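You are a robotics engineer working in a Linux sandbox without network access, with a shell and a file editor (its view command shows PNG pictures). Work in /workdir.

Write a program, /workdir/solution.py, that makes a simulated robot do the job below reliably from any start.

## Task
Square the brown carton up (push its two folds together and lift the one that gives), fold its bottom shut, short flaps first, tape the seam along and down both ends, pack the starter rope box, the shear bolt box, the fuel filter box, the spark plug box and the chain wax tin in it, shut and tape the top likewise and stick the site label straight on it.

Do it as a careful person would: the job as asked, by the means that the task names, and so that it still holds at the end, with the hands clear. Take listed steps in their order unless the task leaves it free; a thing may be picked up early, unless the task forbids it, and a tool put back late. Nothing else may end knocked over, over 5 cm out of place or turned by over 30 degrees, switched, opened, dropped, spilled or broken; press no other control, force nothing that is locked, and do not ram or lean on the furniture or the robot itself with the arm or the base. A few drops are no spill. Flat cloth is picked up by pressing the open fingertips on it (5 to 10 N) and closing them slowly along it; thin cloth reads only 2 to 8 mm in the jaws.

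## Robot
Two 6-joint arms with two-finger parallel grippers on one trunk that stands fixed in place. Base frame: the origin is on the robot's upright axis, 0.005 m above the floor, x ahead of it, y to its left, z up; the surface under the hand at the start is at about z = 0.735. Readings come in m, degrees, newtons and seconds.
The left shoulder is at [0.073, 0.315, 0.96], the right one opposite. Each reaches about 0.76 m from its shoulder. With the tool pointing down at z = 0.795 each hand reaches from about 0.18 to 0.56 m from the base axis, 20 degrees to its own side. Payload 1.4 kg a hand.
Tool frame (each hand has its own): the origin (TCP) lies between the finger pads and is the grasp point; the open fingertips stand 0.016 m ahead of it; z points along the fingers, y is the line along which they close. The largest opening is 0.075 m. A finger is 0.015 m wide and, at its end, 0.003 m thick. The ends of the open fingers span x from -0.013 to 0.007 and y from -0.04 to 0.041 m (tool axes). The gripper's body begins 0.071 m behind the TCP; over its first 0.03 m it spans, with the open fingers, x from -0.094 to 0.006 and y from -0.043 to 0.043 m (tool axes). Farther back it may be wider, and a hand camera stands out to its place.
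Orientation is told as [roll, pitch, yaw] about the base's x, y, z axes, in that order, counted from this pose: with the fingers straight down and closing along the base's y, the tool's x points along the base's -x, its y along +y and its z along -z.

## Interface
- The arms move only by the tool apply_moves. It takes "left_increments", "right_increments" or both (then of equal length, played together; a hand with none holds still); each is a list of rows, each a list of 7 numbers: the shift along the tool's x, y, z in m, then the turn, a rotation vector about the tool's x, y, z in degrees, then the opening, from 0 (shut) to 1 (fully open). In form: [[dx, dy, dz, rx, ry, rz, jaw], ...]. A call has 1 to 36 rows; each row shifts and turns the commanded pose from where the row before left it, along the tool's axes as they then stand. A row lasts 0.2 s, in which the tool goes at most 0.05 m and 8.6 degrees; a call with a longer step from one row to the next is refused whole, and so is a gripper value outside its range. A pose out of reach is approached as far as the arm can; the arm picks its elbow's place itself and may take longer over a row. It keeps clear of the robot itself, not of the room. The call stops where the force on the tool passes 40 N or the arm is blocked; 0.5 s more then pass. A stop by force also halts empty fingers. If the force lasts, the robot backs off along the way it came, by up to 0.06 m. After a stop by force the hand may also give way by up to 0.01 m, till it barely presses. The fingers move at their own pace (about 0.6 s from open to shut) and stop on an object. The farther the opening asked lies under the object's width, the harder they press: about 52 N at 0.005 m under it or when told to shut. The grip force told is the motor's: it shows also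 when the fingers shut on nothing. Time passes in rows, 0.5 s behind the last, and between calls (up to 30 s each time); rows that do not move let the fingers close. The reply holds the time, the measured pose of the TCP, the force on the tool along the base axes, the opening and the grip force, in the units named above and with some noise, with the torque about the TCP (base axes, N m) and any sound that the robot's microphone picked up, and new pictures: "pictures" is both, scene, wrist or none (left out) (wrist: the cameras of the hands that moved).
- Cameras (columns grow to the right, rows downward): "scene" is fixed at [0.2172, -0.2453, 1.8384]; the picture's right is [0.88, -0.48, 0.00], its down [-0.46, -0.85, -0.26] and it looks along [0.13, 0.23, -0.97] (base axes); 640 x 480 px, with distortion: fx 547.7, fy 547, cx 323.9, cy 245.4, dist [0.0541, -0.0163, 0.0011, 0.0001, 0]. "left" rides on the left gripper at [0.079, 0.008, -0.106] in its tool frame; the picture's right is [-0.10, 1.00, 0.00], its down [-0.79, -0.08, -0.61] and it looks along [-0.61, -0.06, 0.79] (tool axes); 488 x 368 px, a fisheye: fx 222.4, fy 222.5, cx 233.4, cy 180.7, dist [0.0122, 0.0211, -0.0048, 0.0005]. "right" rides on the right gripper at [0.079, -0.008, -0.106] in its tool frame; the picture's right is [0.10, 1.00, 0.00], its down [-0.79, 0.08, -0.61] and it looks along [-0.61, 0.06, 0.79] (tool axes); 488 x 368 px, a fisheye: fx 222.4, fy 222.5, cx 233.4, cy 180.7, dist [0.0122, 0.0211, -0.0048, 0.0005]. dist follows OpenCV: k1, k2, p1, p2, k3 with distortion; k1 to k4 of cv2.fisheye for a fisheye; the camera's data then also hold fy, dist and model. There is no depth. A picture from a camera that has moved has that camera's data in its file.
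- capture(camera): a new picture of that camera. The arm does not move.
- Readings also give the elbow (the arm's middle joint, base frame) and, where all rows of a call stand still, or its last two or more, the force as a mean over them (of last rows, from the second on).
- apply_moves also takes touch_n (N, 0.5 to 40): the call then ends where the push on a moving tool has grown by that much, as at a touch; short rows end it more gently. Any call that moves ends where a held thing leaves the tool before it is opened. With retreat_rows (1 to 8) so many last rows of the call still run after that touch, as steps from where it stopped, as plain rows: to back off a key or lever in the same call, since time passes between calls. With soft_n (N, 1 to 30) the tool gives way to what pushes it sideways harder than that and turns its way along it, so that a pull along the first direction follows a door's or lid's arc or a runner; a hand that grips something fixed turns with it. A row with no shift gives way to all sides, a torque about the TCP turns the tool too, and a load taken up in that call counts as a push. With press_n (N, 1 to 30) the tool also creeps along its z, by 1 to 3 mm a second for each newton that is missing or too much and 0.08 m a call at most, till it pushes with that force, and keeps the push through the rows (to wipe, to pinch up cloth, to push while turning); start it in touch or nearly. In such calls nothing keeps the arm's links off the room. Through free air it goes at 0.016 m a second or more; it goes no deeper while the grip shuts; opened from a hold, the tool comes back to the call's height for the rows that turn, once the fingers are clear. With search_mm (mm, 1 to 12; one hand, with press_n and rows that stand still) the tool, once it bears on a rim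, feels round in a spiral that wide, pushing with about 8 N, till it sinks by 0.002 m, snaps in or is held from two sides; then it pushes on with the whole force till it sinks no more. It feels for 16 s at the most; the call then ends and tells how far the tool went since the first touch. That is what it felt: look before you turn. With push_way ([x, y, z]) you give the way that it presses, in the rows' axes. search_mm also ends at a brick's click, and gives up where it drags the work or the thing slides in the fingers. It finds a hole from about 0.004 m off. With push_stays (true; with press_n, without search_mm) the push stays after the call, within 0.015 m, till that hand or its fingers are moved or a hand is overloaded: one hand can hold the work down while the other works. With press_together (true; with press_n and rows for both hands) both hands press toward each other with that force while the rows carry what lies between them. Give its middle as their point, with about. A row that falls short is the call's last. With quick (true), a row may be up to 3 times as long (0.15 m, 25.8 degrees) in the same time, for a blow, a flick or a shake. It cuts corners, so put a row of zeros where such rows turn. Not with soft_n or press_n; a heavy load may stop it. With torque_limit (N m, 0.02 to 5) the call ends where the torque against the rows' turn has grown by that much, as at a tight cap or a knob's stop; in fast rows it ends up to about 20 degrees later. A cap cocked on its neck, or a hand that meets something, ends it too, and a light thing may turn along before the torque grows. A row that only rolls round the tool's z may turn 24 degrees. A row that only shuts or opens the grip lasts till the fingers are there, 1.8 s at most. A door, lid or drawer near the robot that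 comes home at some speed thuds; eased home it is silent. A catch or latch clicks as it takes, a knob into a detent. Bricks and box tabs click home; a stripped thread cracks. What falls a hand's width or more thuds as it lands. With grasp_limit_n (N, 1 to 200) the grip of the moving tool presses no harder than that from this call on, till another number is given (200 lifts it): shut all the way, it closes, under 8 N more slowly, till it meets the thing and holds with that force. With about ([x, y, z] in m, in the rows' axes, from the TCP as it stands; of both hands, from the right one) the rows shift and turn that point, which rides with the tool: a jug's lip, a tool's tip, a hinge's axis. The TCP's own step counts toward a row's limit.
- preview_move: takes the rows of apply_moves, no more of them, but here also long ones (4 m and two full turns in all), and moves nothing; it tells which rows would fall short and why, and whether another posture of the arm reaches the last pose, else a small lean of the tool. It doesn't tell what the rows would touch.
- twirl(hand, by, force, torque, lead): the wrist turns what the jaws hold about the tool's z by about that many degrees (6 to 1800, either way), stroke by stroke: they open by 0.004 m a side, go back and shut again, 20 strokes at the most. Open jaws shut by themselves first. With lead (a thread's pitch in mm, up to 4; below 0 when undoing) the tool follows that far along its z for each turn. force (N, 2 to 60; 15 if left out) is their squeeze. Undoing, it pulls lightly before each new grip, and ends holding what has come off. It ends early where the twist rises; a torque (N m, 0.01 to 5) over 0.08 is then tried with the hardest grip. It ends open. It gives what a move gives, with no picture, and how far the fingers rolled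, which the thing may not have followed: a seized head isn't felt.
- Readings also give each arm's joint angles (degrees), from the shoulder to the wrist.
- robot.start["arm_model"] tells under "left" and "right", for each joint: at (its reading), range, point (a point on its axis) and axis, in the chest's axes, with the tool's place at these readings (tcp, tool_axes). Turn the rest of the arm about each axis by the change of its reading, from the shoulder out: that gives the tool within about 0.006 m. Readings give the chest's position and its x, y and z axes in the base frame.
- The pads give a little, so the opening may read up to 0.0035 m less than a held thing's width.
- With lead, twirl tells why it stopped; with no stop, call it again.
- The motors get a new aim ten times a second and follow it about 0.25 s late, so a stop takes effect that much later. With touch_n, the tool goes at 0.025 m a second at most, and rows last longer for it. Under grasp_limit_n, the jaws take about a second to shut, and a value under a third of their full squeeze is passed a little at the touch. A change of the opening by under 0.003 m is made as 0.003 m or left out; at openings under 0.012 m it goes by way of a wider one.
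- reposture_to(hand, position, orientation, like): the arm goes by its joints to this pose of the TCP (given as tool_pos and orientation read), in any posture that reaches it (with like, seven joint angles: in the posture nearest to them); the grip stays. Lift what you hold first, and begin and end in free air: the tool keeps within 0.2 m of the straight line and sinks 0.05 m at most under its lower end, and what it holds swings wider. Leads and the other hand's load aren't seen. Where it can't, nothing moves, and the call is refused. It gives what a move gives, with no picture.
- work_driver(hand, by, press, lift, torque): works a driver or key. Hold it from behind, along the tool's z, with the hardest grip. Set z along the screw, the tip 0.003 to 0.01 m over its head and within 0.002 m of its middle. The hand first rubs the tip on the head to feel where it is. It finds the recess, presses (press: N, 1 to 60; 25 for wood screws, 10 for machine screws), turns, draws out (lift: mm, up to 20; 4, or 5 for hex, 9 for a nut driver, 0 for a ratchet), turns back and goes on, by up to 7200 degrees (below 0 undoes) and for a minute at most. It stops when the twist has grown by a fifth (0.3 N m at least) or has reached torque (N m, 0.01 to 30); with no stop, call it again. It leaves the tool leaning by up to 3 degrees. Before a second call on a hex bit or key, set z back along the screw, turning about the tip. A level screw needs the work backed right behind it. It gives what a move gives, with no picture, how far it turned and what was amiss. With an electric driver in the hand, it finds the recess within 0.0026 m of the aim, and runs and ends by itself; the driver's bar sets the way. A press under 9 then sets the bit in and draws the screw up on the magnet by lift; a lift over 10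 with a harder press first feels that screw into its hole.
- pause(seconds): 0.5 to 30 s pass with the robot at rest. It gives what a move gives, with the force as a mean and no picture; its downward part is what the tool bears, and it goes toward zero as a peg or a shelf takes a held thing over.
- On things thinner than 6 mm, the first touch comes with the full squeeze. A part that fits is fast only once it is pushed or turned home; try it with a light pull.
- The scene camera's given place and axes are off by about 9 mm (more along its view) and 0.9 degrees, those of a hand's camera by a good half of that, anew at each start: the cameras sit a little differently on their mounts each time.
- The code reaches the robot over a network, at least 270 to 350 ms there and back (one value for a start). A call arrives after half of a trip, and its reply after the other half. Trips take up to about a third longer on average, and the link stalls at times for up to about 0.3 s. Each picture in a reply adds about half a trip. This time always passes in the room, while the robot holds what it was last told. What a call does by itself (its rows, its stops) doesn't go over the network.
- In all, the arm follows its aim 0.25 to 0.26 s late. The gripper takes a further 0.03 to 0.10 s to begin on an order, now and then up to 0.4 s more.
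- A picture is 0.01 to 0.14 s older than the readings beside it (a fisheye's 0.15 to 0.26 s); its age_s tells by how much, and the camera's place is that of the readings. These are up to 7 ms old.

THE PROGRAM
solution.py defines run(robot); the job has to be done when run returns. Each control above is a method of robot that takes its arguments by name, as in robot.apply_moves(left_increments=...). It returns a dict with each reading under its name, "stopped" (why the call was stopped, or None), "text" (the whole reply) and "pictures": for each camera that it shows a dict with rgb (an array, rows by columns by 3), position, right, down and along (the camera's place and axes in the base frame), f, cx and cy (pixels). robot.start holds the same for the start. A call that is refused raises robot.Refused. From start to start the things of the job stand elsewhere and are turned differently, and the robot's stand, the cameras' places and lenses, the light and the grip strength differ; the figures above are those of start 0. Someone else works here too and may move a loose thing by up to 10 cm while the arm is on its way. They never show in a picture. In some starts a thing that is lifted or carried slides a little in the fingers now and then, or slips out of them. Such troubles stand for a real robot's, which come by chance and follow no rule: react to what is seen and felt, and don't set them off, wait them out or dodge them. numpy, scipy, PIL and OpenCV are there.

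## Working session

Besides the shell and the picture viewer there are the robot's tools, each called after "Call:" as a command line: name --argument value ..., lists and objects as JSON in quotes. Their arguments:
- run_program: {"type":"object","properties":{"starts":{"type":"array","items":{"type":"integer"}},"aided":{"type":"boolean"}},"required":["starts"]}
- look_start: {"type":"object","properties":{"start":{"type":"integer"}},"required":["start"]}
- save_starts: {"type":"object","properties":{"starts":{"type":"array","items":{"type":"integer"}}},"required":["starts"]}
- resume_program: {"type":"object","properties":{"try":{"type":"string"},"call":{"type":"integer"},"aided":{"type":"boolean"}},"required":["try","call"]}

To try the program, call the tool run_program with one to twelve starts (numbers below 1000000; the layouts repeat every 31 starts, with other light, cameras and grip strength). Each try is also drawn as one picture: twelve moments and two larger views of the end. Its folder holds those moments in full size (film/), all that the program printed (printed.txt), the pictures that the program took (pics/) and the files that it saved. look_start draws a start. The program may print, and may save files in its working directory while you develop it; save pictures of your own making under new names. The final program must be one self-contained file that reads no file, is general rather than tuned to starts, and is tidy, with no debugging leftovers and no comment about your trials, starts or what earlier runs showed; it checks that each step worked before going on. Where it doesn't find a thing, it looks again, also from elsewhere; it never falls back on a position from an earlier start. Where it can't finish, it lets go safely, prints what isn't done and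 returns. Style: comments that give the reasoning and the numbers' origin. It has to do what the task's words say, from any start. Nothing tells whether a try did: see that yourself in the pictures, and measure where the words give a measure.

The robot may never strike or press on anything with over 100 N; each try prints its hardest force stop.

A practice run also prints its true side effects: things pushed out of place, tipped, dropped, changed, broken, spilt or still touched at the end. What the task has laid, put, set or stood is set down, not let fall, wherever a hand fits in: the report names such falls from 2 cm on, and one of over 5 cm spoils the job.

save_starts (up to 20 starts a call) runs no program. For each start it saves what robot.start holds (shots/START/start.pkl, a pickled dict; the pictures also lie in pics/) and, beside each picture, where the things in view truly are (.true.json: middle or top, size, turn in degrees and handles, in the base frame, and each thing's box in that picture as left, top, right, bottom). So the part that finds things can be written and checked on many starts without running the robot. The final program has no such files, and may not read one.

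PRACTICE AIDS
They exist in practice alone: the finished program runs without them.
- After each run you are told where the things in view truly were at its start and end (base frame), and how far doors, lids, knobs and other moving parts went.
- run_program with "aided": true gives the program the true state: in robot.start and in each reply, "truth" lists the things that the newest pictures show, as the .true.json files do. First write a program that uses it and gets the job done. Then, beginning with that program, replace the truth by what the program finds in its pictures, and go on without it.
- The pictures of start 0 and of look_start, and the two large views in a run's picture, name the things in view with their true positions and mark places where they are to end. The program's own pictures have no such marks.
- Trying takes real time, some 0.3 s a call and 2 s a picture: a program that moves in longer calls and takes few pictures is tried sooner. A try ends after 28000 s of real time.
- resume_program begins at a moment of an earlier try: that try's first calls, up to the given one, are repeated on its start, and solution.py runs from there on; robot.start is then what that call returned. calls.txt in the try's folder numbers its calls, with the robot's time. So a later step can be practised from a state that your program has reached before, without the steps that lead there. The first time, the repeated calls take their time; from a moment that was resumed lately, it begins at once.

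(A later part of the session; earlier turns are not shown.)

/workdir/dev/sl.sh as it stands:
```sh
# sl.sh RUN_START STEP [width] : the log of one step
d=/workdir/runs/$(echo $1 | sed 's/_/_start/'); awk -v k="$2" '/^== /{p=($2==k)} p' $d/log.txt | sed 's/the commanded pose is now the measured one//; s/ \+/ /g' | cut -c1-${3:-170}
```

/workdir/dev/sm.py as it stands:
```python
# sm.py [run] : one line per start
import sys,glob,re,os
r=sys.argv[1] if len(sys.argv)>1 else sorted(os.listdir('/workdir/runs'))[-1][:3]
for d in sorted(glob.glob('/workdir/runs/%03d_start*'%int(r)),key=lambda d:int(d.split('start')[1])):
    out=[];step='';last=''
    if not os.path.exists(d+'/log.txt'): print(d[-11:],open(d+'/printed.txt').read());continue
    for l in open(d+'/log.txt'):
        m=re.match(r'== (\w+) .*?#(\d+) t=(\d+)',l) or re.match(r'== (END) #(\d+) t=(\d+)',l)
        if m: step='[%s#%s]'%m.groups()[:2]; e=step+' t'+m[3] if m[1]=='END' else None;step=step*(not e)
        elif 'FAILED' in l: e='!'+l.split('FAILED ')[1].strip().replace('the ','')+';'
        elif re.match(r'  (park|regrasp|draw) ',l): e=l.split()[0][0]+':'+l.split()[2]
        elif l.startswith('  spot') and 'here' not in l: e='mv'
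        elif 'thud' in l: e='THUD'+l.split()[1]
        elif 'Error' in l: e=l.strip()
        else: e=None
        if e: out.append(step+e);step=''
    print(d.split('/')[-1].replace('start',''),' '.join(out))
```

Call:
run_program --starts '[73,43,44,45,47,48,53,54,58,59,60,61]' --aided true

```text
start 73: the program ran to its end; ended at 1127 s after 340 calls; force stops 0; side effects: none; picture: runs/133_start73/film.png
truly, at the start (base frame, m): brown carton middle [0.377, 0.217, 0.744], turned -79.0 degrees; starter rope box middle [0.42, 0.606, 0.755], turned 15.0 degrees; brown carton inside top [0.333, 0.209, 0.821], turned -79.0 degrees; shear bolt box middle [0.243, 0.533, 0.758], turned -125.0 degrees; fuel filter box middle [0.424, 0.437, 0.762], turned -138.0 degrees; spark plug box middle [0.307, 0.438, 0.756], turned -81.0 degrees; chain wax tin middle [0.606, -0.359, 0.76], turned 6.0 degrees; site label middle [0.561, 0.429, 0.818], turned -74.0 degrees; brown carton back bottom flap middle [0.318, 0.053, 0.754], turned to 0.0 degrees (shut 90.0, open 0.0); brown carton back wall middle [0.405, 0.07, 0.754], turned to 178.0 degrees (shut 90.0, open 0.0); brown carton front bottom flap middle [0.29, 0.2, 0.744], turned to 0.0 degrees (shut 90.0, open 0.0); brown carton left wall middle [0.37, 0.252, 0.751], turned to 2.0 degrees (shut 90.0, open 0.0); brown carton left bottom flap middle [0.287, 0.236, 0.751], turned to 0.0 degrees (shut 90.0, open 0.0); brown carton back top flap middle [0.493, 0.087, 0.754], turned to 0.0 degrees (shut 90.0, open 0.0); brown carton left top flap middle [0.453, 0.268, 0.751], turned to 0.0 degrees (shut 90.0, open 0.0); brown carton front top flap middle [0.464, 0.234, 0.744], turned to 0.0 degrees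 (shut 90.0, open 0.0)
truly, at the end (base frame, m): brown carton middle [0.398, 0.102, 0.795], turned 28.0 degrees; site label middle [0.451, 0.079, 0.847], turned -62.0 degrees; label feeder middle [0.586, 0.436, 0.78], turned -74.0 degrees
truly, parts that move: brown carton back bottom flap turns from 90 (shut) to 0 (open) degrees: 0 at the start, -8 to 90.7 on the way, 90 at the end; brown carton back wall turns from 90 (shut) to 0 (open) degrees: 178 at the start, 45 to 178 on the way, 89.7 at the end; brown carton front bottom flap turns from 90 (shut) to 0 (open) degrees: 0 at the start, -1.5 to 90.8 on the way, 90 at the end; brown carton left wall turns from 90 (shut) to 0 (open) degrees: 2 at the start, 2 to 135 on the way, 90.3 at the end; brown carton left bottom flap turns from 90 (shut) to 0 (open) degrees: 0 at the start, 0 to 160 on the way, 89.7 at the end; brown carton back top flap turns from 90 (shut) to 0 (open) degrees: 0 at the start, -1.3 to 90.7 on the way, 90.6 at the end; brown carton left top flap turns from 90 (shut) to 0 (open) degrees: 0 at the start, -1.4 to 157.7 on the way, 94.8 at the end; brown carton front top flap turns from 90 (shut) to 0 (open) degrees: 0 at the start, 0 to 90.7 on the way, 90.6 at the end
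Once more, since a move ended early (stopped in row 5 (left hand): the held thing left the tool; the commanded pose is now the measured one).

start 43: the program ran to its end; ended at 1156 s after 349 calls; force stops 0; side effects: none; picture: runs/133_start43/film.png
truly, at the start (base frame, m): brown carton middle [0.482, 0.042, 0.739], turned -79.0 degrees; starter rope box middle [0.415, 0.433, 0.749], turned -138.0 degrees; brown carton inside top [0.438, 0.033, 0.816], turned -79.0 degrees; shear bolt box middle [0.319, 0.295, 0.752], turned -115.0 degrees; fuel filter box middle [0.458, 0.204, 0.756], turned 147.0 degrees; spark plug box middle [0.337, 0.201, 0.75], turned 58.0 degrees; chain wax tin middle [0.509, -0.464, 0.755], turned -122.0 degrees; site label middle [0.542, 0.274, 0.812], turned -79.0 degrees; brown carton back bottom flap middle [0.425, -0.122, 0.748], turned to 0.0 degrees (shut 90.0, open 0.0); brown carton right bottom flap middle [0.436, -0.156, 0.742], turned to -0.0 degrees (shut 90.0, open 0.0); brown carton front bottom flap middle [0.395, 0.025, 0.739], turned to 0.0 degrees (shut 90.0, open 0.0); brown carton left bottom flap middle [0.392, 0.06, 0.746], turned to 0.0 degrees (shut 90.0, open 0.0); brown carton back wall middle [0.512, -0.105, 0.748], turned to 178.0 degrees (shut 90.0, open 0.0); brown carton right wall middle [0.519, -0.139, 0.742], turned to 2.0 degrees (shut 90.0, open 0.0); brown carton left wall middle [0.475, 0.077, 0.746], turned to 2.0 degrees (shut 90.0, open 0.0); brown carton back top flap middle [0.599, -0.087, 0.748], turned to 0.0 degrees (shut 90.0, open 0.0)
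truly, at the end (base frame, m): brown carton middle [0.421, 0.045, 0.79], turned 16.0 degrees; site label middle [0.465, 0.011, 0.842], turned -75.0 degrees
truly, parts that move: brown carton back bottom flap turns from 90 (shut) to 0 (open) degrees: 0 at the start, -4.1 to 90.5 on the way, 90 at the end; brown carton right bottom flap turns from 90 (shut) to 0 (open) degrees: -0 at the start, -0 to 156.1 on the way, 89.7 at the end; brown carton front bottom flap turns from 90 (shut) to 0 (open) degrees: 0 at the start, -1.5 to 90.5 on the way, 90 at the end; brown carton left bottom flap turns from 90 (shut) to 0 (open) degrees: 0 at the start, 0 to 163.4 on the way, 94.3 at the end; brown carton back wall turns from 90 (shut) to 0 (open) degrees: 178 at the start, 45 to 178 on the way, 87.8 at the end; brown carton right wall turns from 90 (shut) to 0 (open) degrees: 2 at the start, 2 to 135 on the way, 92.2 at the end; brown carton left wall turns from 90 (shut) to 0 (open) degrees: 2 at the start, 2 to 135 on the way, 92.2 at the end; brown carton back top flap turns from 90 (shut) to 0 (open) degrees: 0 at the start, 0 to 90.5 on the way, 90.4 at the end
Once more, since a move ended early (stopped in row 3 (left hand): the held thing left the tool; the commanded pose is now the measured one).
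While tipping the carton, a move ended early (stopped in row 13 (left hand): the held thing left the tool; the commanded pose is now the measured one).

start 44: the program ran to its end; ended at 820 s after 250 calls; force stops 0; side effects: none; picture: runs/133_start44/film.png
truly, at the start (base frame, m): brown carton middle [0.48, -0.114, 0.735], turned -84.0 degrees; starter rope box middle [0.614, 0.073, 0.745], turned 46.0 degrees; brown carton inside top [0.436, -0.118, 0.811], turned -84.0 degrees; shear bolt box middle [0.616, 0.177, 0.748], turned -107.0 degrees; fuel filter box middle [0.731, 0.265, 0.752], turned 164.0 degrees; spark plug box middle [0.484, 0.085, 0.746], turned -55.0 degrees; chain wax tin middle [0.34, -0.551, 0.75], turned -76.0 degrees; site label middle [0.742, 0.076, 0.808], turned -78.0 degrees; brown carton back bottom flap middle [0.407, -0.272, 0.744], turned to 0.0 degrees (shut 90.0, open 0.0); brown carton front bottom flap middle [0.392, -0.123, 0.735], turned to 0.0 degrees (shut 90.0, open 0.0); brown carton left bottom flap middle [0.392, -0.088, 0.741], turned to 0.0 degrees (shut 90.0, open 0.0); brown carton back wall middle [0.495, -0.263, 0.744], turned to 178.0 degrees (shut 90.0, open 0.0); brown carton left wall middle [0.477, -0.079, 0.741], turned to 2.0 degrees (shut 90.0, open 0.0); brown carton back top flap middle [0.584, -0.254, 0.744], turned to 0.0 degrees (shut 90.0, open 0.0); brown carton front top flap middle [0.568, -0.105, 0.735], turned to 0.0 degrees (shut 90.0, open 0.0); brown carton left top flap middle [0.561, -0.07, 0.741], turned to 0.0 degrees (shut 90.0, open 0.0)
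truly, at the end (base frame, m): brown carton middle [0.405, 0.068, 0.785], turned 77.0 degrees; starter rope box middle [0.518, 0.034, 0.751], turned -104.0 degrees; brown carton inside top [0.48, 0.051, 0.741], turned 77.0 degrees; shear bolt box middle [0.517, 0.039, 0.778], turned -105.0 degrees; fuel filter box middle [0.731, 0.265, 0.752], turned 164.0 degrees; spark plug box middle [0.608, 0.291, 0.746], turned -36.0 degrees; chain wax tin middle [0.34, -0.551, 0.75], turned -76.0 degrees; site label middle [0.742, 0.076, 0.808], turned -78.0 degrees; brown carton front top flap middle [0.406, 0.068, 0.874], turned to 0.6 degrees (shut 90.0, open 0.0); brown carton left top flap middle [0.455, -0.06, 0.87], turned to 1.2 degrees (shut 90.0, open 0.0); brown carton right top flap middle [0.504, 0.158, 0.87], turned to -0.3 degrees (shut 90.0, open 0.0); brown carton left wall middle [0.455, -0.061, 0.785], turned to 92.3 degrees (shut 90.0, open 0.0); brown carton back top flap middle [0.554, 0.028, 0.874], turned to -0.9 degrees (shut 90.0, open 0.0); brown carton right wall middle [0.504, 0.157, 0.785], turned to 92.3 degrees (shut 90.0, open 0.0); brown carton left bottom flap middle [0.465, -0.024, 0.739], turned to 90.0 degrees (shut 90.0, open 0.0); brown carton back wall middle [0.554, 0.028, 0.785], turned to 87.7 degrees (shut 90.0, open 0.0)
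truly, parts that move: brown carton back bottom flap turns from 90 (shut) to 0 (open) degrees: 0 at the start, -4.2 to 90.4 on the way, 90.3 at the end; brown carton front bottom flap turns from 90 (shut) to 0 (open) degrees: 0 at the start, -1.5 to 90.5 on the way, 90.3 at the end; brown carton left bottom flap turns from 90 (shut) to 0 (open) degrees: 0 at the start, 0 to 155.8 on the way, 90 at the end; brown carton back wall turns from 90 (shut) to 0 (open) degrees: 178 at the start, 45 to 178 on the way, 87.7 at the end; brown carton left wall turns from 90 (shut) to 0 (open) degrees: 2 at the start, 2 to 135 on the way, 92.3 at the end; brown carton back top flap turns from 90 (shut) to 0 (open) degrees: 0 at the start, -1.1 to 0.9 on the way, -0.9 at the end; brown carton front top flap turns from 90 (shut) to 0 (open) degrees: 0 at the start, -1.1 to 8.4 on the way, 0.6 at the end; brown carton left top flap turns from 90 (shut) to 0 (open) degrees: 0 at the start, 0 to 1.3 on the way, 1.2 at the end
Once more, since the tape gun is held up.
Once more, since the carton is not where the hands expect it.
Once more, since there is no room to reach the fuel filter box.
Once more, since there is no room to reach the fuel filter box.
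Once more, since there is no room to reach the fuel filter box.
Once more, since there is no room to reach the fuel filter box.
Once more, since there is no room to reach the fuel filter box.
FAIL there is no room to reach the fuel filter box

start 45: the program ran to its end; ended at 1680 s after 587 calls; force stops 0; side effects: none; picture: runs/133_start45/film.png
truly, at the start (base frame, m): brown carton middle [0.451, 0.227, 0.746], turned -67.0 degrees; starter rope box middle [0.409, 0.528, 0.756], turned -15.0 degrees; brown carton inside top [0.41, 0.209, 0.823], turned -67.0 degrees; shear bolt box middle [0.283, 0.592, 0.759], turned -103.0 degrees; fuel filter box middle [0.647, 0.272, 0.763], turned -122.0 degrees; spark plug box middle [0.365, 0.397, 0.757], turned 110.0 degrees; chain wax tin middle [0.546, -0.352, 0.762], turned 127.0 degrees; site label middle [0.54, 0.498, 0.819], turned -67.0 degrees; brown carton left bottom flap middle [0.359, 0.225, 0.752], turned to 0.0 degrees (shut 90.0, open 0.0); brown carton left wall middle [0.437, 0.259, 0.752], turned to 2.0 degrees (shut 90.0, open 0.0); brown carton back bottom flap middle [0.429, 0.054, 0.755], turned to 0.0 degrees (shut 90.0, open 0.0); brown carton front bottom flap middle [0.369, 0.192, 0.746], turned to 0.0 degrees (shut 90.0, open 0.0); brown carton left top flap middle [0.515, 0.293, 0.752], turned to 0.0 degrees (shut 90.0, open 0.0); brown carton front top flap middle [0.532, 0.262, 0.746], turned to 0.0 degrees (shut 90.0, open 0.0); brown carton back wall middle [0.51, 0.089, 0.755], turned to 178.0 degrees (shut 90.0, open 0.0); label feeder middle [0.564, 0.509, 0.782], turned -67.0 degrees
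truly, at the end (base frame, m): brown carton middle [0.442, 0.122, 0.797], turned 26.0 degrees; starter rope box middle [0.485, 0.008, 0.762], turned -155.0 degrees; shear bolt box middle [0.494, 0.008, 0.788], turned 26.0 degrees; fuel filter box middle [0.449, 0.1, 0.769], turned 26.0 degrees; chain wax tin middle [0.483, 0.065, 0.792], turned 105.0 degrees; site label middle [0.54, 0.498, 0.819], turned -67.0 degrees; brown carton front top flap middle [0.442, 0.121, 0.886], turned to 0.2 degrees (shut 90.0, open 0.0); brown carton back top flap middle [0.505, -0.019, 0.885], turned to -0.9 degrees (shut 90.0, open 0.0); brown carton left top flap middle [0.408, 0.017, 0.843], turned to 90.3 degrees (shut 90.0, open 0.0); brown carton right top flap middle [0.539, 0.086, 0.84], turned to 95.1 degrees (shut 90.0, open 0.0); brown carton left wall middle [0.373, 0.002, 0.797], turned to 92.3 degrees (shut 90.0, open 0.0); brown carton back wall middle [0.505, -0.019, 0.796], turned to 87.7 degrees (shut 90.0, open 0.0); brown carton right wall middle [0.574, 0.101, 0.797], turned to 92.3 degrees (shut 90.0, open 0.0); brown carton left bottom flap middle [0.408, 0.017, 0.75], turned to 89.7 degrees (shut 90.0, open 0.0); brown carton right bottom flap middle [0.539, 0.086, 0.751], turned to 91.5 degrees (shut 90.0, open 0.0); red tape gun middle [0.665, -0.385, 0.773], turned 26.0 degrees
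truly, parts that move: brown carton left bottom flap turns from 90 (shut) to 0 (open) degrees: 0 at the start, 0 to 155.8 on the way, 89.7 at the end; brown carton left wall turns from 90 (shut) to 0 (open) degrees: 2 at the start, 2 to 135 on the way, 92.3 at the end; brown carton back bottom flap turns from 90 (shut) to 0 (open) degrees: 0 at the start, -4.1 to 90.5 on the way, 90.1 at the end; brown carton front bottom flap turns from 90 (shut) to 0 (open) degrees: 0 at the start, -1.5 to 90.5 on the way, 89.9 at the end; brown carton left top flap turns from 90 (shut) to 0 (open) degrees: 0 at the start, -0.4 to 151.9 on the way, 90.3 at the end; brown carton front top flap turns from 90 (shut) to 0 (open) degrees: 0 at the start, -0.8 to 2 on the way, 0.2 at the end; brown carton back wall turns from 90 (shut) to 0 (open) degrees: 178 at the start, 45 to 178 on the way, 87.7 at the end; brown carton back top flap turns from 90 (shut) to 0 (open) degrees: 0 at the start, -1.1 to 1.2 on the way, -0.9 at the end
Once more, since the carton does not get to where the hands can work at it.
Once more, since the carton does not get to where the hands can work at it.
Once more, since the carton does not get to where the hands can work at it.
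Once more, since the carton does not get to where the hands can work at it.
Once more, since the carton does not get to where the hands can work at it.
FAIL the carton does not get to where the hands can work at it

start 47: the program ran to its end; ended at 1240 s after 378 calls; force stops 0; side effects: none; picture: runs/133_start47/film.png
truly, at the start (base frame, m): starter rope box middle [0.668, 0.324, 0.745], turned 161.0 degrees; brown carton inside top [0.453, 0.011, 0.812], turned -94.0 degrees; shear bolt box middle [0.466, 0.366, 0.748], turned 62.0 degrees; fuel filter box middle [0.513, 0.233, 0.752], turned 7.0 degrees; spark plug box middle [0.43, 0.241, 0.746], turned -104.0 degrees; chain wax tin middle [0.47, -0.524, 0.751], turned 138.0 degrees; site label middle [0.653, 0.2, 0.808], turned -113.0 degrees; brown carton back bottom flap middle [0.399, -0.135, 0.744], turned to 0.0 degrees (shut 90.0, open 0.0); brown carton front bottom flap middle [0.408, 0.014, 0.735], turned to 0.0 degrees (shut 90.0, open 0.0); brown carton right bottom flap middle [0.4, -0.171, 0.738], turned to -0.0 degrees (shut 90.0, open 0.0); brown carton left bottom flap middle [0.415, 0.049, 0.741], turned to 0.0 degrees (shut 90.0, open 0.0); brown carton back wall middle [0.487, -0.141, 0.744], turned to 178.0 degrees (shut 90.0, open 0.0); brown carton right wall middle [0.485, -0.176, 0.738], turned to 2.0 degrees (shut 90.0, open 0.0); brown carton left wall middle [0.499, 0.043, 0.741], turned to 2.0 degrees (shut 90.0, open 0.0); brown carton back top flap middle [0.576, -0.147, 0.744], turned to 0.0 degrees (shut 90.0, open 0.0); brown carton front top flap middle [0.586, 0.003, 0.735], turned to 0.0 degrees (shut 90.0, open 0.0)
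truly, at the end (base frame, m): brown carton middle [0.473, 0.004, 0.786], turned 9.0 degrees; site label middle [0.481, -0.044, 0.838], turned -82.0 degrees; red tape gun middle [0.503, -0.352, 0.762], turned 2.0 degrees
truly, parts that move: brown carton back bottom flap turns from 90 (shut) to 0 (open) degrees: 0 at the start, -5.5 to 90.5 on the way, 90 at the end; brown carton front bottom flap turns from 90 (shut) to 0 (open) degrees: 0 at the start, -1.5 to 90.5 on the way, 90 at the end; brown carton right bottom flap turns from 90 (shut) to 0 (open) degrees: -0 at the start, -0 to 158.8 on the way, 89.7 at the end; brown carton left bottom flap turns from 90 (shut) to 0 (open) degrees: 0 at the start, 0 to 159.6 on the way, 89.7 at the end; brown carton back wall turns from 90 (shut) to 0 (open) degrees: 178 at the start, 45 to 178 on the way, 88.7 at the end; brown carton right wall turns from 90 (shut) to 0 (open) degrees: 2 at the start, 2 to 135 on the way, 91.3 at the end; brown carton left wall turns from 90 (shut) to 0 (open) degrees: 2 at the start, 2 to 135 on the way, 91.3 at the end; brown carton back top flap turns from 90 (shut) to 0 (open) degrees: 0 at the start, -0.8 to 90.5 on the way, 90.3 at the end
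Once more, since the grasp missed the shear bolt box.
Once more, since the shear bolt box is not where the hands expect it.
Once more, since the label is not to be seen on the carton.
Once more, since the label is not to be seen on the carton.

start 48: the program ran to its end; ended at 1245 s after 364 calls; force stops 0; side effects: none; picture: runs/133_start48/film.png
truly, at the start (base frame, m): brown carton middle [0.386, 0.044, 0.751], turned -58.0 degrees; starter rope box middle [0.351, 0.402, 0.761], turned 107.0 degrees; brown carton inside top [0.348, 0.02, 0.828], turned -58.0 degrees; shear bolt box middle [0.248, 0.402, 0.764], turned 173.0 degrees; fuel filter box middle [0.374, 0.268, 0.768], turned -139.0 degrees; spark plug box middle [0.559, 0.404, 0.762], turned 85.0 degrees; chain wax tin middle [0.591, -0.493, 0.767], turned -145.0 degrees; site label middle [0.516, 0.252, 0.824], turned -85.0 degrees; brown carton left bottom flap middle [0.295, 0.028, 0.758], turned to 0.0 degrees (shut 90.0, open 0.0); brown carton front bottom flap middle [0.311, -0.003, 0.751], turned to 0.0 degrees (shut 90.0, open 0.0); brown carton back bottom flap middle [0.391, -0.13, 0.76], turned to 0.0 degrees (shut 90.0, open 0.0); brown carton left wall middle [0.367, 0.074, 0.758], turned to 2.0 degrees (shut 90.0, open 0.0); brown carton left top flap middle [0.439, 0.119, 0.758], turned to 0.0 degrees (shut 90.0, open 0.0); label feeder middle [0.541, 0.254, 0.787], turned -85.0 degrees; brown carton back wall middle [0.466, -0.082, 0.76], turned to 178.0 degrees (shut 90.0, open 0.0); brown carton front top flap middle [0.461, 0.092, 0.751], turned to 0.0 degrees (shut 90.0, open 0.0)
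truly, at the end (base frame, m): brown carton middle [0.46, -0.138, 0.802], turned -166.0 degrees; site label middle [0.477, -0.053, 0.854], turned -77.0 degrees
truly, parts that move: brown carton left bottom flap turns from 90 (shut) to 0 (open) degrees: 0 at the start, 0 to 164.1 on the way, 89.7 at the end; brown carton front bottom flap turns from 90 (shut) to 0 (open) degrees: 0 at the start, -1.5 to 90.8 on the way, 90 at the end; brown carton back bottom flap turns from 90 (shut) to 0 (open) degrees: 0 at the start, -6.3 to 90.7 on the way, 90 at the end; brown carton left wall turns from 90 (shut) to 0 (open) degrees: 2 at the start, 2 to 135 on the way, 91 at the end; brown carton left top flap turns from 90 (shut) to 0 (open) degrees: 0 at the start, 0 to 160.7 on the way, 96 at the end; brown carton back wall turns from 90 (shut) to 0 (open) degrees: 178 at the start, 45 to 178 on the way, 89 at the end; brown carton front top flap turns from 90 (shut) to 0 (open) degrees: 0 at the start, -0.9 to 90.5 on the way, 90.4 at the end; brown carton back top flap turns from 90 (shut) to 0 (open) degrees: 0 at the start, -0.1 to 90.6 on the way, 90.6 at the end
Once more, since the grasp missed the spark plug box.
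Once more, since the spark plug box is not where the hands expect it.

start 53: the program ran to its end; ended at 1220 s after 363 calls; force stops 0; side effects: none; picture: runs/133_start53/film.png
truly, at the start (base frame, m): brown carton middle [0.404, 0.123, 0.74], turned -80.0 degrees; starter rope box middle [0.397, 0.52, 0.75], turned 33.0 degrees; brown carton inside top [0.36, 0.115, 0.816], turned -80.0 degrees; shear bolt box middle [0.255, 0.499, 0.753], turned 77.0 degrees; fuel filter box middle [0.373, 0.346, 0.757], turned -56.0 degrees; spark plug box middle [0.239, 0.3, 0.751], turned 38.0 degrees; chain wax tin middle [0.385, -0.442, 0.755], turned 67.0 degrees; site label middle [0.47, 0.353, 0.813], turned -80.0 degrees; label feeder middle [0.495, 0.358, 0.775], turned -80.0 degrees; red tape gun middle [0.492, -0.236, 0.767], turned 16.0 degrees; brown carton right bottom flap middle [0.353, -0.074, 0.742], turned to -0.0 degrees (shut 90.0, open 0.0); brown carton left wall middle [0.398, 0.157, 0.746], turned to 2.0 degrees (shut 90.0, open 0.0); brown carton left bottom flap middle [0.314, 0.143, 0.746], turned to 0.0 degrees (shut 90.0, open 0.0); brown carton left top flap middle [0.481, 0.172, 0.746], turned to 0.0 degrees (shut 90.0, open 0.0); brown carton back bottom flap middle [0.343, -0.04, 0.749], turned to 0.0 degrees (shut 90.0, open 0.0); brown carton right wall middle [0.437, -0.059, 0.742], turned to 2.0 degrees (shut 90.0, open 0.0)
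truly, at the end (base frame, m): brown carton middle [0.432, 0.051, 0.79], turned 21.0 degrees; site label middle [0.445, 0.007, 0.843], turned -69.0 degrees; label feeder middle [0.495, 0.358, 0.775], turned -80.0 degrees
truly, parts that move: brown carton right bottom flap turns from 90 (shut) to 0 (open) degrees: -0 at the start, -0 to 162.2 on the way, 89.7 at the end; brown carton left wall turns from 90 (shut) to 0 (open) degrees: 2 at the start, 2 to 135 on the way, 90.5 at the end; brown carton left bottom flap turns from 90 (shut) to 0 (open) degrees: 0 at the start, 0 to 161.8 on the way, 89.7 at the end; brown carton left top flap turns from 90 (shut) to 0 (open) degrees: 0 at the start, 0 to 159.3 on the way, 95.2 at the end; brown carton back bottom flap turns from 90 (shut) to 0 (open) degrees: 0 at the start, -7.4 to 90.8 on the way, 90 at the end; brown carton right wall turns from 90 (shut) to 0 (open) degrees: 2 at the start, 2 to 135 on the way, 90.5 at the end; brown carton front top flap turns from 90 (shut) to 0 (open) degrees: 0 at the start, -0.9 to 90.8 on the way, 90.7 at the end; brown carton front bottom flap turns from 90 (shut) to 0 (open) degrees: 0 at the start, -1.5 to 90.8 on the way, 90 at the end
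While tipping the carton, a move ended early (stopped in row 14 (left hand): the held thing left the tool; the commanded pose is now the measured one).
Once more, since the tape has not run from end to end in one piece.

start 54: the program ran to its end; ended at 1143 s after 339 calls; force stops 0; side effects: none; picture: runs/133_start54/film.png
truly, at the start (base frame, m): brown carton middle [0.483, 0.14, 0.745], turned -73.0 degrees; starter rope box middle [0.429, 0.503, 0.755], turned -89.0 degrees; brown carton inside top [0.441, 0.127, 0.822], turned -73.0 degrees; shear bolt box middle [0.327, 0.407, 0.758], turned -21.0 degrees; fuel filter box middle [0.315, 0.534, 0.762], turned 159.0 degrees; spark plug box middle [0.45, 0.334, 0.756], turned 94.0 degrees; chain wax tin middle [0.453, -0.39, 0.761], turned 28.0 degrees; site label middle [0.569, 0.393, 0.818], turned -75.0 degrees; brown carton back bottom flap middle [0.441, -0.029, 0.754], turned to 0.0 degrees (shut 90.0, open 0.0); brown carton front bottom flap middle [0.398, 0.114, 0.745], turned to 0.0 degrees (shut 90.0, open 0.0); brown carton right bottom flap middle [0.455, -0.062, 0.748], turned to -0.0 degrees (shut 90.0, open 0.0); brown carton left bottom flap middle [0.392, 0.149, 0.751], turned to 0.0 degrees (shut 90.0, open 0.0); brown carton back wall middle [0.526, -0.004, 0.754], turned to 178.0 degrees (shut 90.0, open 0.0); brown carton right wall middle [0.536, -0.038, 0.748], turned to 2.0 degrees (shut 90.0, open 0.0); brown carton left wall middle [0.473, 0.173, 0.751], turned to 2.0 degrees (shut 90.0, open 0.0); label feeder middle [0.594, 0.4, 0.781], turned -75.0 degrees
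truly, at the end (base frame, m): brown carton middle [0.47, -0.065, 0.796], turned -154.0 degrees; site label middle [0.457, 0.046, 0.848], turned -64.0 degrees; label feeder middle [0.594, 0.4, 0.781], turned -75.0 degrees
truly, parts that move: brown carton back bottom flap turns from 90 (shut) to 0 (open) degrees: 0 at the start, -7.3 to 90.7 on the way, 90 at the end; brown carton front bottom flap turns from 90 (shut) to 0 (open) degrees: 0 at the start, -1.5 to 90.5 on the way, 90 at the end; brown carton right bottom flap turns from 90 (shut) to 0 (open) degrees: -0 at the start, -0.7 to 160 on the way, 89.7 at the end; brown carton left bottom flap turns from 90 (shut) to 0 (open) degrees: 0 at the start, 0 to 159.5 on the way, 89.7 at the end; brown carton back wall turns from 90 (shut) to 0 (open) degrees: 178 at the start, 45 to 178 on the way, 88.8 at the end; brown carton right wall turns from 90 (shut) to 0 (open) degrees: 2 at the start, 2 to 135 on the way, 91.2 at the end; brown carton left wall turns from 90 (shut) to 0 (open) degrees: 2 at the start, 2 to 135 on the way, 91.2 at the end; brown carton left top flap turns from 90 (shut) to 0 (open) degrees: 0 at the start, -7.8 to 160.9 on the way, 95.8 at the end
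While tipping the carton, a move ended early (stopped in row 12 (left hand): the held thing left the tool; the commanded pose is now the measured one).

start 58: the program ran to its end; ended at 1187 s after 360 calls; force stops 1, the hardest at 40 N; side effects: none; picture: runs/133_start58/film.png
truly, at the start (base frame, m): brown carton middle [0.522, 0.052, 0.739], turned -84.0 degrees; starter rope box middle [0.53, 0.295, 0.75], turned -68.0 degrees; brown carton inside top [0.478, 0.047, 0.816], turned -84.0 degrees; shear bolt box middle [0.501, 0.492, 0.753], turned 57.0 degrees; fuel filter box middle [0.413, 0.349, 0.757], turned -27.0 degrees; spark plug box middle [0.375, 0.026, 0.751], turned 103.0 degrees; chain wax tin middle [0.483, -0.448, 0.755], turned -67.0 degrees; site label middle [0.669, 0.297, 0.813], turned -93.0 degrees; brown carton back bottom flap middle [0.449, -0.106, 0.749], turned to 0.0 degrees (shut 90.0, open 0.0); brown carton front bottom flap middle [0.434, 0.043, 0.739], turned to 0.0 degrees (shut 90.0, open 0.0); brown carton left bottom flap middle [0.434, 0.078, 0.746], turned to 0.0 degrees (shut 90.0, open 0.0); brown carton back wall middle [0.538, -0.097, 0.749], turned to 178.0 degrees (shut 90.0, open 0.0); brown carton left wall middle [0.518, 0.087, 0.746], turned to 2.0 degrees (shut 90.0, open 0.0); red tape gun middle [0.55, -0.296, 0.767], turned 11.0 degrees; brown carton back top flap middle [0.626, -0.088, 0.749], turned to 0.0 degrees (shut 90.0, open 0.0); brown carton front top flap middle [0.61, 0.061, 0.739], turned to 0.0 degrees (shut 90.0, open 0.0)
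truly, at the end (base frame, m): brown carton middle [0.494, -0.171, 0.79], turned -172.0 degrees; site label middle [0.483, -0.067, 0.842], turned -83.0 degrees
truly, parts that move: brown carton back bottom flap turns from 90 (shut) to 0 (open) degrees: 0 at the start, -5.6 to 90.5 on the way, 90 at the end; brown carton front bottom flap turns from 90 (shut) to 0 (open) degrees: 0 at the start, -1.5 to 90.5 on the way, 90 at the end; brown carton left bottom flap turns from 90 (shut) to 0 (open) degrees: 0 at the start, 0 to 160.1 on the way, 89.7 at the end; brown carton back wall turns from 90 (shut) to 0 (open) degrees: 178 at the start, 45 to 178 on the way, 87.6 at the end; brown carton left wall turns from 90 (shut) to 0 (open) degrees: 2 at the start, 2 to 135 on the way, 92.4 at the end; brown carton back top flap turns from 90 (shut) to 0 (open) degrees: 0 at the start, -1.3 to 90.5 on the way, 90.4 at the end; brown carton front top flap turns from 90 (shut) to 0 (open) degrees: 0 at the start, -1.1 to 90.5 on the way, 90.4 at the end; brown carton left top flap turns from 90 (shut) to 0 (open) degrees: 0 at the start, 0 to 159.9 on the way, 95.3 at the end
Once more, since a move ended early (stopped in row 9 (left hand): the held thing left the tool; the commanded pose is now the measured one).

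start 59: the program ran to its end; ended at 1214 s after 352 calls; force stops 0; side effects: none; picture: runs/133_start59/film.png
truly, at the start (base frame, m): brown carton middle [0.412, 0.14, 0.739], turned -54.0 degrees; starter rope box middle [0.528, 0.552, 0.75], turned 134.0 degrees; brown carton inside top [0.376, 0.114, 0.816], turned -54.0 degrees; shear bolt box middle [0.381, 0.544, 0.753], turned -89.0 degrees; fuel filter box middle [0.373, 0.354, 0.757], turned -62.0 degrees; spark plug box middle [0.281, 0.342, 0.751], turned 90.0 degrees; chain wax tin middle [0.511, -0.364, 0.755], turned -34.0 degrees; site label middle [0.499, 0.384, 0.813], turned -76.0 degrees; brown carton front bottom flap middle [0.341, 0.088, 0.739], turned to 0.0 degrees (shut 90.0, open 0.0); brown carton left bottom flap middle [0.323, 0.118, 0.746], turned to 0.0 degrees (shut 90.0, open 0.0); brown carton back bottom flap middle [0.429, -0.033, 0.749], turned to 0.0 degrees (shut 90.0, open 0.0); brown carton right bottom flap middle [0.453, -0.059, 0.742], turned to -0.0 degrees (shut 90.0, open 0.0); brown carton left wall middle [0.391, 0.169, 0.746], turned to 2.0 degrees (shut 90.0, open 0.0); brown carton back wall middle [0.501, 0.019, 0.749], turned to 178.0 degrees (shut 90.0, open 0.0); brown carton left top flap middle [0.46, 0.219, 0.746], turned to 0.0 degrees (shut 90.0, open 0.0); brown carton front top flap middle [0.484, 0.193, 0.739], turned to 0.0 degrees (shut 90.0, open 0.0)
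truly, at the end (base frame, m): brown carton middle [0.411, 0.067, 0.79], turned 21.0 degrees; site label middle [0.461, 0.039, 0.842], turned -69.0 degrees; label feeder middle [0.525, 0.39, 0.775], turned -76.0 degrees
truly, parts that move: brown carton front bottom flap turns from 90 (shut) to 0 (open) degrees: 0 at the start, -1.5 to 90.7 on the way, 90 at the end; brown carton left bottom flap turns from 90 (shut) to 0 (open) degrees: 0 at the start, 0 to 159.4 on the way, 92.2 at the end; brown carton back bottom flap turns from 90 (shut) to 0 (open) degrees: 0 at the start, -4.5 to 90.7 on the way, 90 at the end; brown carton right bottom flap turns from 90 (shut) to 0 (open) degrees: -0 at the start, -0.3 to 157.9 on the way, 89.7 at the end; brown carton left wall turns from 90 (shut) to 0 (open) degrees: 2 at the start, 2 to 135 on the way, 89.6 at the end; brown carton back wall turns from 90 (shut) to 0 (open) degrees: 178 at the start, 45 to 178 on the way, 90.4 at the end; brown carton left top flap turns from 90 (shut) to 0 (open) degrees: 0 at the start, 0 to 159.4 on the way, 95.1 at the end; brown carton front top flap turns from 90 (shut) to 0 (open) degrees: 0 at the start, -0.5 to 90.7 on the way, 90.6 at the end

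start 60: the program ran to its end; ended at 1132 s after 319 calls; force stops 0; side effects: none; picture: runs/133_start60/film.png
truly, at the start (base frame, m): brown carton middle [0.372, -0.087, 0.737], turned -88.0 degrees; starter rope box middle [0.488, 0.338, 0.747], turned -155.0 degrees; brown carton inside top [0.327, -0.088, 0.814], turned -88.0 degrees; shear bolt box middle [0.358, 0.243, 0.75], turned -155.0 degrees; fuel filter box middle [0.391, 0.119, 0.754], turned -26.0 degrees; spark plug box middle [0.298, 0.126, 0.748], turned -99.0 degrees; chain wax tin middle [0.219, -0.616, 0.753], turned -48.0 degrees; site label middle [0.538, 0.153, 0.81], turned -97.0 degrees; brown carton back wall middle [0.376, -0.236, 0.746], turned to 178.0 degrees (shut 90.0, open 0.0); brown carton back bottom flap middle [0.288, -0.239, 0.746], turned to 0.0 degrees (shut 90.0, open 0.0); brown carton back top flap middle [0.465, -0.234, 0.746], turned to 0.0 degrees (shut 90.0, open 0.0); brown carton front bottom flap middle [0.283, -0.089, 0.737], turned to 0.0 degrees (shut 90.0, open 0.0); brown carton front top flap middle [0.461, -0.084, 0.737], turned to 0.0 degrees (shut 90.0, open 0.0); brown carton left wall middle [0.371, -0.052, 0.743], turned to 2.0 degrees (shut 90.0, open 0.0); brown carton left bottom flap middle [0.286, -0.054, 0.743], turned to 0.0 degrees (shut 90.0, open 0.0); brown carton left top flap middle [0.456, -0.049, 0.743], turned to 0.0 degrees (shut 90.0, open 0.0)
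truly, at the end (base frame, m): brown carton middle [0.415, 0.038, 0.788], turned 15.0 degrees; site label middle [0.461, 0.006, 0.84], turned -76.0 degrees; red tape gun middle [0.397, -0.497, 0.764], turned -4.0 degrees; digging cup tooth middle [0.486, 0.87, 0.751], turned -97.0 degrees
truly, parts that move: brown carton back wall turns from 90 (shut) to 0 (open) degrees: 178 at the start, 45 to 178 on the way, 88.7 at the end; brown carton back bottom flap turns from 90 (shut) to 0 (open) degrees: 0 at the start, -8.6 to 90.6 on the way, 90 at the end; brown carton back top flap turns from 90 (shut) to 0 (open) degrees: 0 at the start, -1.2 to 90.5 on the way, 90.4 at the end; brown carton front bottom flap turns from 90 (shut) to 0 (open) degrees: 0 at the start, -1.5 to 90.6 on the way, 90 at the end; brown carton front top flap turns from 90 (shut) to 0 (open) degrees: 0 at the start, 0 to 90.5 on the way, 90.4 at the end; brown carton left wall turns from 90 (shut) to 0 (open) degrees: 2 at the start, 2 to 135 on the way, 91.3 at the end; brown carton left bottom flap turns from 90 (shut) to 0 (open) degrees: 0 at the start, 0 to 162.6 on the way, 89.7 at the end; brown carton left top flap turns from 90 (shut) to 0 (open) degrees: 0 at the start, 0 to 159.3 on the way, 94.9 at the end

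start 61: the program ran to its end; ended at 1186 s after 345 calls; force stops 0; side effects: none; picture: runs/133_start61/film.png
truly, at the start (base frame, m): starter rope box middle [0.28, 0.57, 0.759], turned 121.0 degrees; brown carton inside top [0.447, 0.193, 0.825], turned -71.0 degrees; shear bolt box middle [0.253, 0.462, 0.762], turned -169.0 degrees; fuel filter box middle [0.361, 0.361, 0.766], turned 102.0 degrees; spark plug box middle [0.279, 0.34, 0.76], turned -83.0 degrees; chain wax tin middle [0.538, -0.328, 0.764], turned -2.0 degrees; site label middle [0.476, 0.44, 0.822], turned -60.0 degrees; brown carton back bottom flap middle [0.455, 0.037, 0.757], turned to 0.0 degrees (shut 90.0, open 0.0); brown carton front bottom flap middle [0.405, 0.179, 0.748], turned to 0.0 degrees (shut 90.0, open 0.0); brown carton right bottom flap middle [0.47, 0.006, 0.751], turned to -0.0 degrees (shut 90.0, open 0.0); brown carton left bottom flap middle [0.397, 0.213, 0.755], turned to 0.0 degrees (shut 90.0, open 0.0); brown carton back wall middle [0.539, 0.067, 0.757], turned to 178.0 degrees (shut 90.0, open 0.0); brown carton right wall middle [0.55, 0.033, 0.751], turned to 2.0 degrees (shut 90.0, open 0.0); brown carton left wall middle [0.477, 0.241, 0.755], turned to 2.0 degrees (shut 90.0, open 0.0); label feeder middle [0.498, 0.453, 0.784], turned -60.0 degrees; brown carton back top flap middle [0.623, 0.096, 0.757], turned to 0.0 degrees (shut 90.0, open 0.0)
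truly, at the end (base frame, m): brown carton middle [0.406, 0.046, 0.799], turned 26.0 degrees; site label middle [0.46, 0.017, 0.851], turned -64.0 degrees; label feeder middle [0.498, 0.453, 0.784], turned -60.0 degrees
truly, parts that move: brown carton back bottom flap turns from 90 (shut) to 0 (open) degrees: 0 at the start, -6.8 to 90.8 on the way, 90 at the end; brown carton front bottom flap turns from 90 (shut) to 0 (open) degrees: 0 at the start, -1.5 to 90.8 on the way, 90 at the end; brown carton right bottom flap turns from 90 (shut) to 0 (open) degrees: -0 at the start, -1.2 to 161.9 on the way, 93.4 at the end; brown carton left bottom flap turns from 90 (shut) to 0 (open) degrees: 0 at the start, 0 to 159.5 on the way, 89.7 at the end; brown carton back wall turns from 90 (shut) to 0 (open) degrees: 178 at the start, 45 to 178 on the way, 89.8 at the end; brown carton right wall turns from 90 (shut) to 0 (open) degrees: 2 at the start, 2 to 135 on the way, 90.2 at the end; brown carton left wall turns from 90 (shut) to 0 (open) degrees: 2 at the start, 2 to 135 on the way, 90.2 at the end; brown carton back top flap turns from 90 (shut) to 0 (open) degrees: 0 at the start, 0 to 90.8 on the way, 90.6 at the end
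While tipping the carton, a move ended early (stopped in row 14 (left hand): the held thing left the tool; the commanded pose is now the measured one).
```

```bash
cd /workdir; python3 dev/sm.py 133 | sed 's/a move ended early (stopped in //g; s/; commanded pose is now measured one)//g; s/: held thing left tool/ SLIP/g' | cut -c1-420; sh dev/sl.sh 133_45 14 130 | head -24
```

```text
133_43 [1#18]p:filter !#26 row 3 (left hand) SLIP; p:plug p:gun [4#97]mv [7#149]!#164 row 13 (left hand) SLIP; [8#168]mv [14#262]mv [END#349] t1156
133_44 [3#39]mv p:rope p:plug [4#88]mv [5#110]!#130 tape gun is held up; !#135 carton is not where hands expect it; [8#175]mv p:bolt p:plug [10#229]mv !#237 there is no room to reach fuel filter box; !#239 there is no room to reach fuel filter box; !#241 there is no room to reach fuel filter box; !#243 there is no room to reach fuel filter box; !#245 there is no room to reach fuel filter box; !#247 there is no room t
133_45 [1#18]p:plug p:gun [3#59]mv [4#88]mv p:gun [8#164]mv [10#198]mv r:filter [12#244]mv [14#286]mv mv mv mv mv mv !#334 carton does not get to where hands can work at it; mv mv mv mv mv mv !#384 carton does not get to where hands can work at it; mv mv mv mv mv mv !#434 carton does not get to where hands can work at it; mv mv mv mv mv mv !#484 carton does not get to where hands can work at it; mv mv mv mv mv mv !#5
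133_47 [1#18]p:filter p:gun [4#80]mv [8#146]mv r:rope [9#177]!#183 grasp missed shear bolt box; !#187 shear bolt box is not where hands expect it; [10#202]mv [12#238]mv [14#280]mv [18#353]!#356 label is not to be seen on carton; !#361 label is not to be seen on carton; [END#378] t1240
133_48 [1#18]p:filter p:gun [4#85]mv [8#151]mv [11#198]!#204 grasp missed spark plug box; !#208 spark plug box is not where hands expect it; r:plug [12#233]r:wax [14#277]mv [END#364] t1245
133_53 [1#18]p:gun [4#77]mv [7#129]!#144 row 14 (left hand) SLIP; [8#148]mv [10#182]r:filter [14#253]mv [15#275]!#302 tape has not run from end to end in one piece; [END#363] t1220
133_54 [1#18]p:plug p:gun [4#80]mv mv [7#139]THUD#152 !#154 row 12 (left hand) SLIP; [8#158]mv [14#252]mv [END#339] t1142
133_58 [1#18]p:plug p:gun !#48 row 1 (right hand): force on tool passed its limit at 40 N (readings are from after stop); [4#81]mv [8#147]mv !#166 row 9 (left hand) SLIP; [10#196]mv [12#231]mv [14#273]mv [END#360] t1186
133_59 [1#18]p:filter p:gun [3#63]mv [4#92]mv [8#158]mv p:gun [14#265]mv [END#352] t1214
133_60 [1#18]p:filter [4#69]mv [8#135]mv [14#232]mv [END#319] t1132
133_61 [1#18]p:filter p:plug [3#63]mv [4#92]mv [7#143]!#158 row 14 (left hand) SLIP; [8#162]mv [14#258]mv [END#345] t1186
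133_73 [1#18]p:filter p:plug [4#80]mv [8#147]mv !#163 row 5 (left hand) SLIP; [14#252]mv [END#340] t1126
== 14 fold the top's long flaps #286 t=948 cpu=93
 spot [0.46 0.05] 24 0.0005128 
 fit #289 carton [ 0.458 -0.069] [-68 87 1 94 2 104] m0.74 1130 d[ 3 -8 1] fbf=90 lbf=89 ltf=90 lw=92 rtf=95 brown=[0.389, -0.087]
 > astride #290 t=962 |l e[-3 -3 -1] 0d F[2 1 0] g0 |r e[-2 0 -3] 0d F[1 1 1] g40 fbf=90 lbf=89 ltf=90 lw=92 rtf=95 brown=[0.389, 
 > pinched #292 t=966 |l e[-3 -3 -1] 0d F[1 1 1] g0 |r e[-1 1 -6] 0d F[-2 1 -1] g2 fbf=90 lbf=89 ltf=90 lw=92 rtf=95 brown=[0.389,
 fit #294 carton [0.459 0.053] [-155 87 3 94 1 120] m0.75 1356 d[-3 7 1] fbf=90 ltf=90 lw=92 rtf=95 brown=[0.436, 0.121] 28
 spot [0.46 0.05] 24 0.0005128 
 fit #297 carton [0.462 0.05 ] [-152 86 1 94 4 125] m0.87 1205 d[ 3 -3 2] fbf=90 lbf=89 ltf=90 lw=92 rtf=95 brown=[0.436, 0.121] 2
 > astride #298 t=991 |l e[-1 -2 0] 0d F[0 0 2] g40 |r e[-1 2 -3] 0d F[3 2 0] g39 fbf=90 lbf=89 ltf=90 lw=92 rtf=95 brown=[0.436, 
 > pinched #300 t=996 |l e[-2 1 -2] 1d F[1 0 2] g2 |r e[-1 1 -3] 0d F[2 2 1] g39 fbf=90 lbf=89 ltf=90 lw=92 rtf=95 brown=[0.436, 0
 fit #302 carton [0.463 0.05 ] [-152 86 1 94 5 125] m0.87 1359 d[1 6 1] fbf=90 lbf=89 ltf=90 lw=92 rtf=95 brown=[0.436, 0.121] 28
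 spot [0.46 0.05] 24 0.0005128 
 fit #305 carton [0.462 0.049] [-152 86 2 94 6 125] m0.80 1189 d[-1 -1 1] fbf=90 lbf=89 ltf=90 lw=92 rtf=95 brown=[0.436, 0.121] 2
 > astride #306 t=1011 |l e[ 0 -2 -1] 0d F[0 1 2] g39 |r e[-1 3 -3] 0d F[-2 0 -1] g39 fbf=90 lbf=89 ltf=90 lw=92 rtf=95 brown=[0.4
 > pinched #308 t=1015 |l e[-2 0 -3] 0d F[ 1 -1 2] g3 |r e[-1 3 -3] 0d F[-3 -1 -1] g39 fbf=90 lbf=89 ltf=90 lw=92 rtf=95 brown=[0.
 fit #310 carton [0.463 0.051] [-152 85 1 94 6 125] m0.83 1198 d[8 3 3] fbf=90 lbf=89 ltf=90 lw=92 rtf=95 brown=[0.438, 0.123] 27
 spot [0.46 0.05] 24 0.0005128 
 fit #313 carton [0.463 0.051] [-153 86 1 94 5 127] m0.82 1333 d[0 0 0] fbf=90 lbf=89 ltf=90 lw=92 rtf=95 brown=[0.438, 0.123] 27
 > astride #314 t=1030 |l e[-1 -2 -1] 0d F[ 3 -2 2] g39 |r e[-2 2 -3] 0d F[-4 -1 -1] g39 fbf=90 lbf=89 ltf=90 lw=92 rtf=95 brown=[
 > pinched #316 t=1034 |l e[-2 0 -3] 1d F[-1 2 1] g3 |r e[-2 2 -3] 0d F[-3 -1 0] g39 fbf=90 lbf=89 ltf=90 lw=92 rtf=95 brown=[0.43
 fit #318 carton [0.464 0.052] [-153 85 0 94 5 122] m0.83 1223 d[6 4 3] fbf=90 lbf=89 ltf=90 lw=92 rtf=95 brown=[0.44, 0.125] 26
 spot [0.46 0.05] 24 0.0005128 
 fit #321 carton [0.464 0.053] [-154 85 0 94 5 122] m0.87 1465 d[-1 1 -1] fbf=90 lbf=89 ltf=90 lw=92 rtf=95 brown=[0.44, 0.125] 26
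 > astride #322 t=1049 |l e[-1 -2 0] 0d F[ 0 -1 2] g39 |r e[ 0 3 -3] 0d F[-2 -1 -1] g39 fbf=90 lbf=89 ltf=90 lw=92 rtf=95 brown=[0
```

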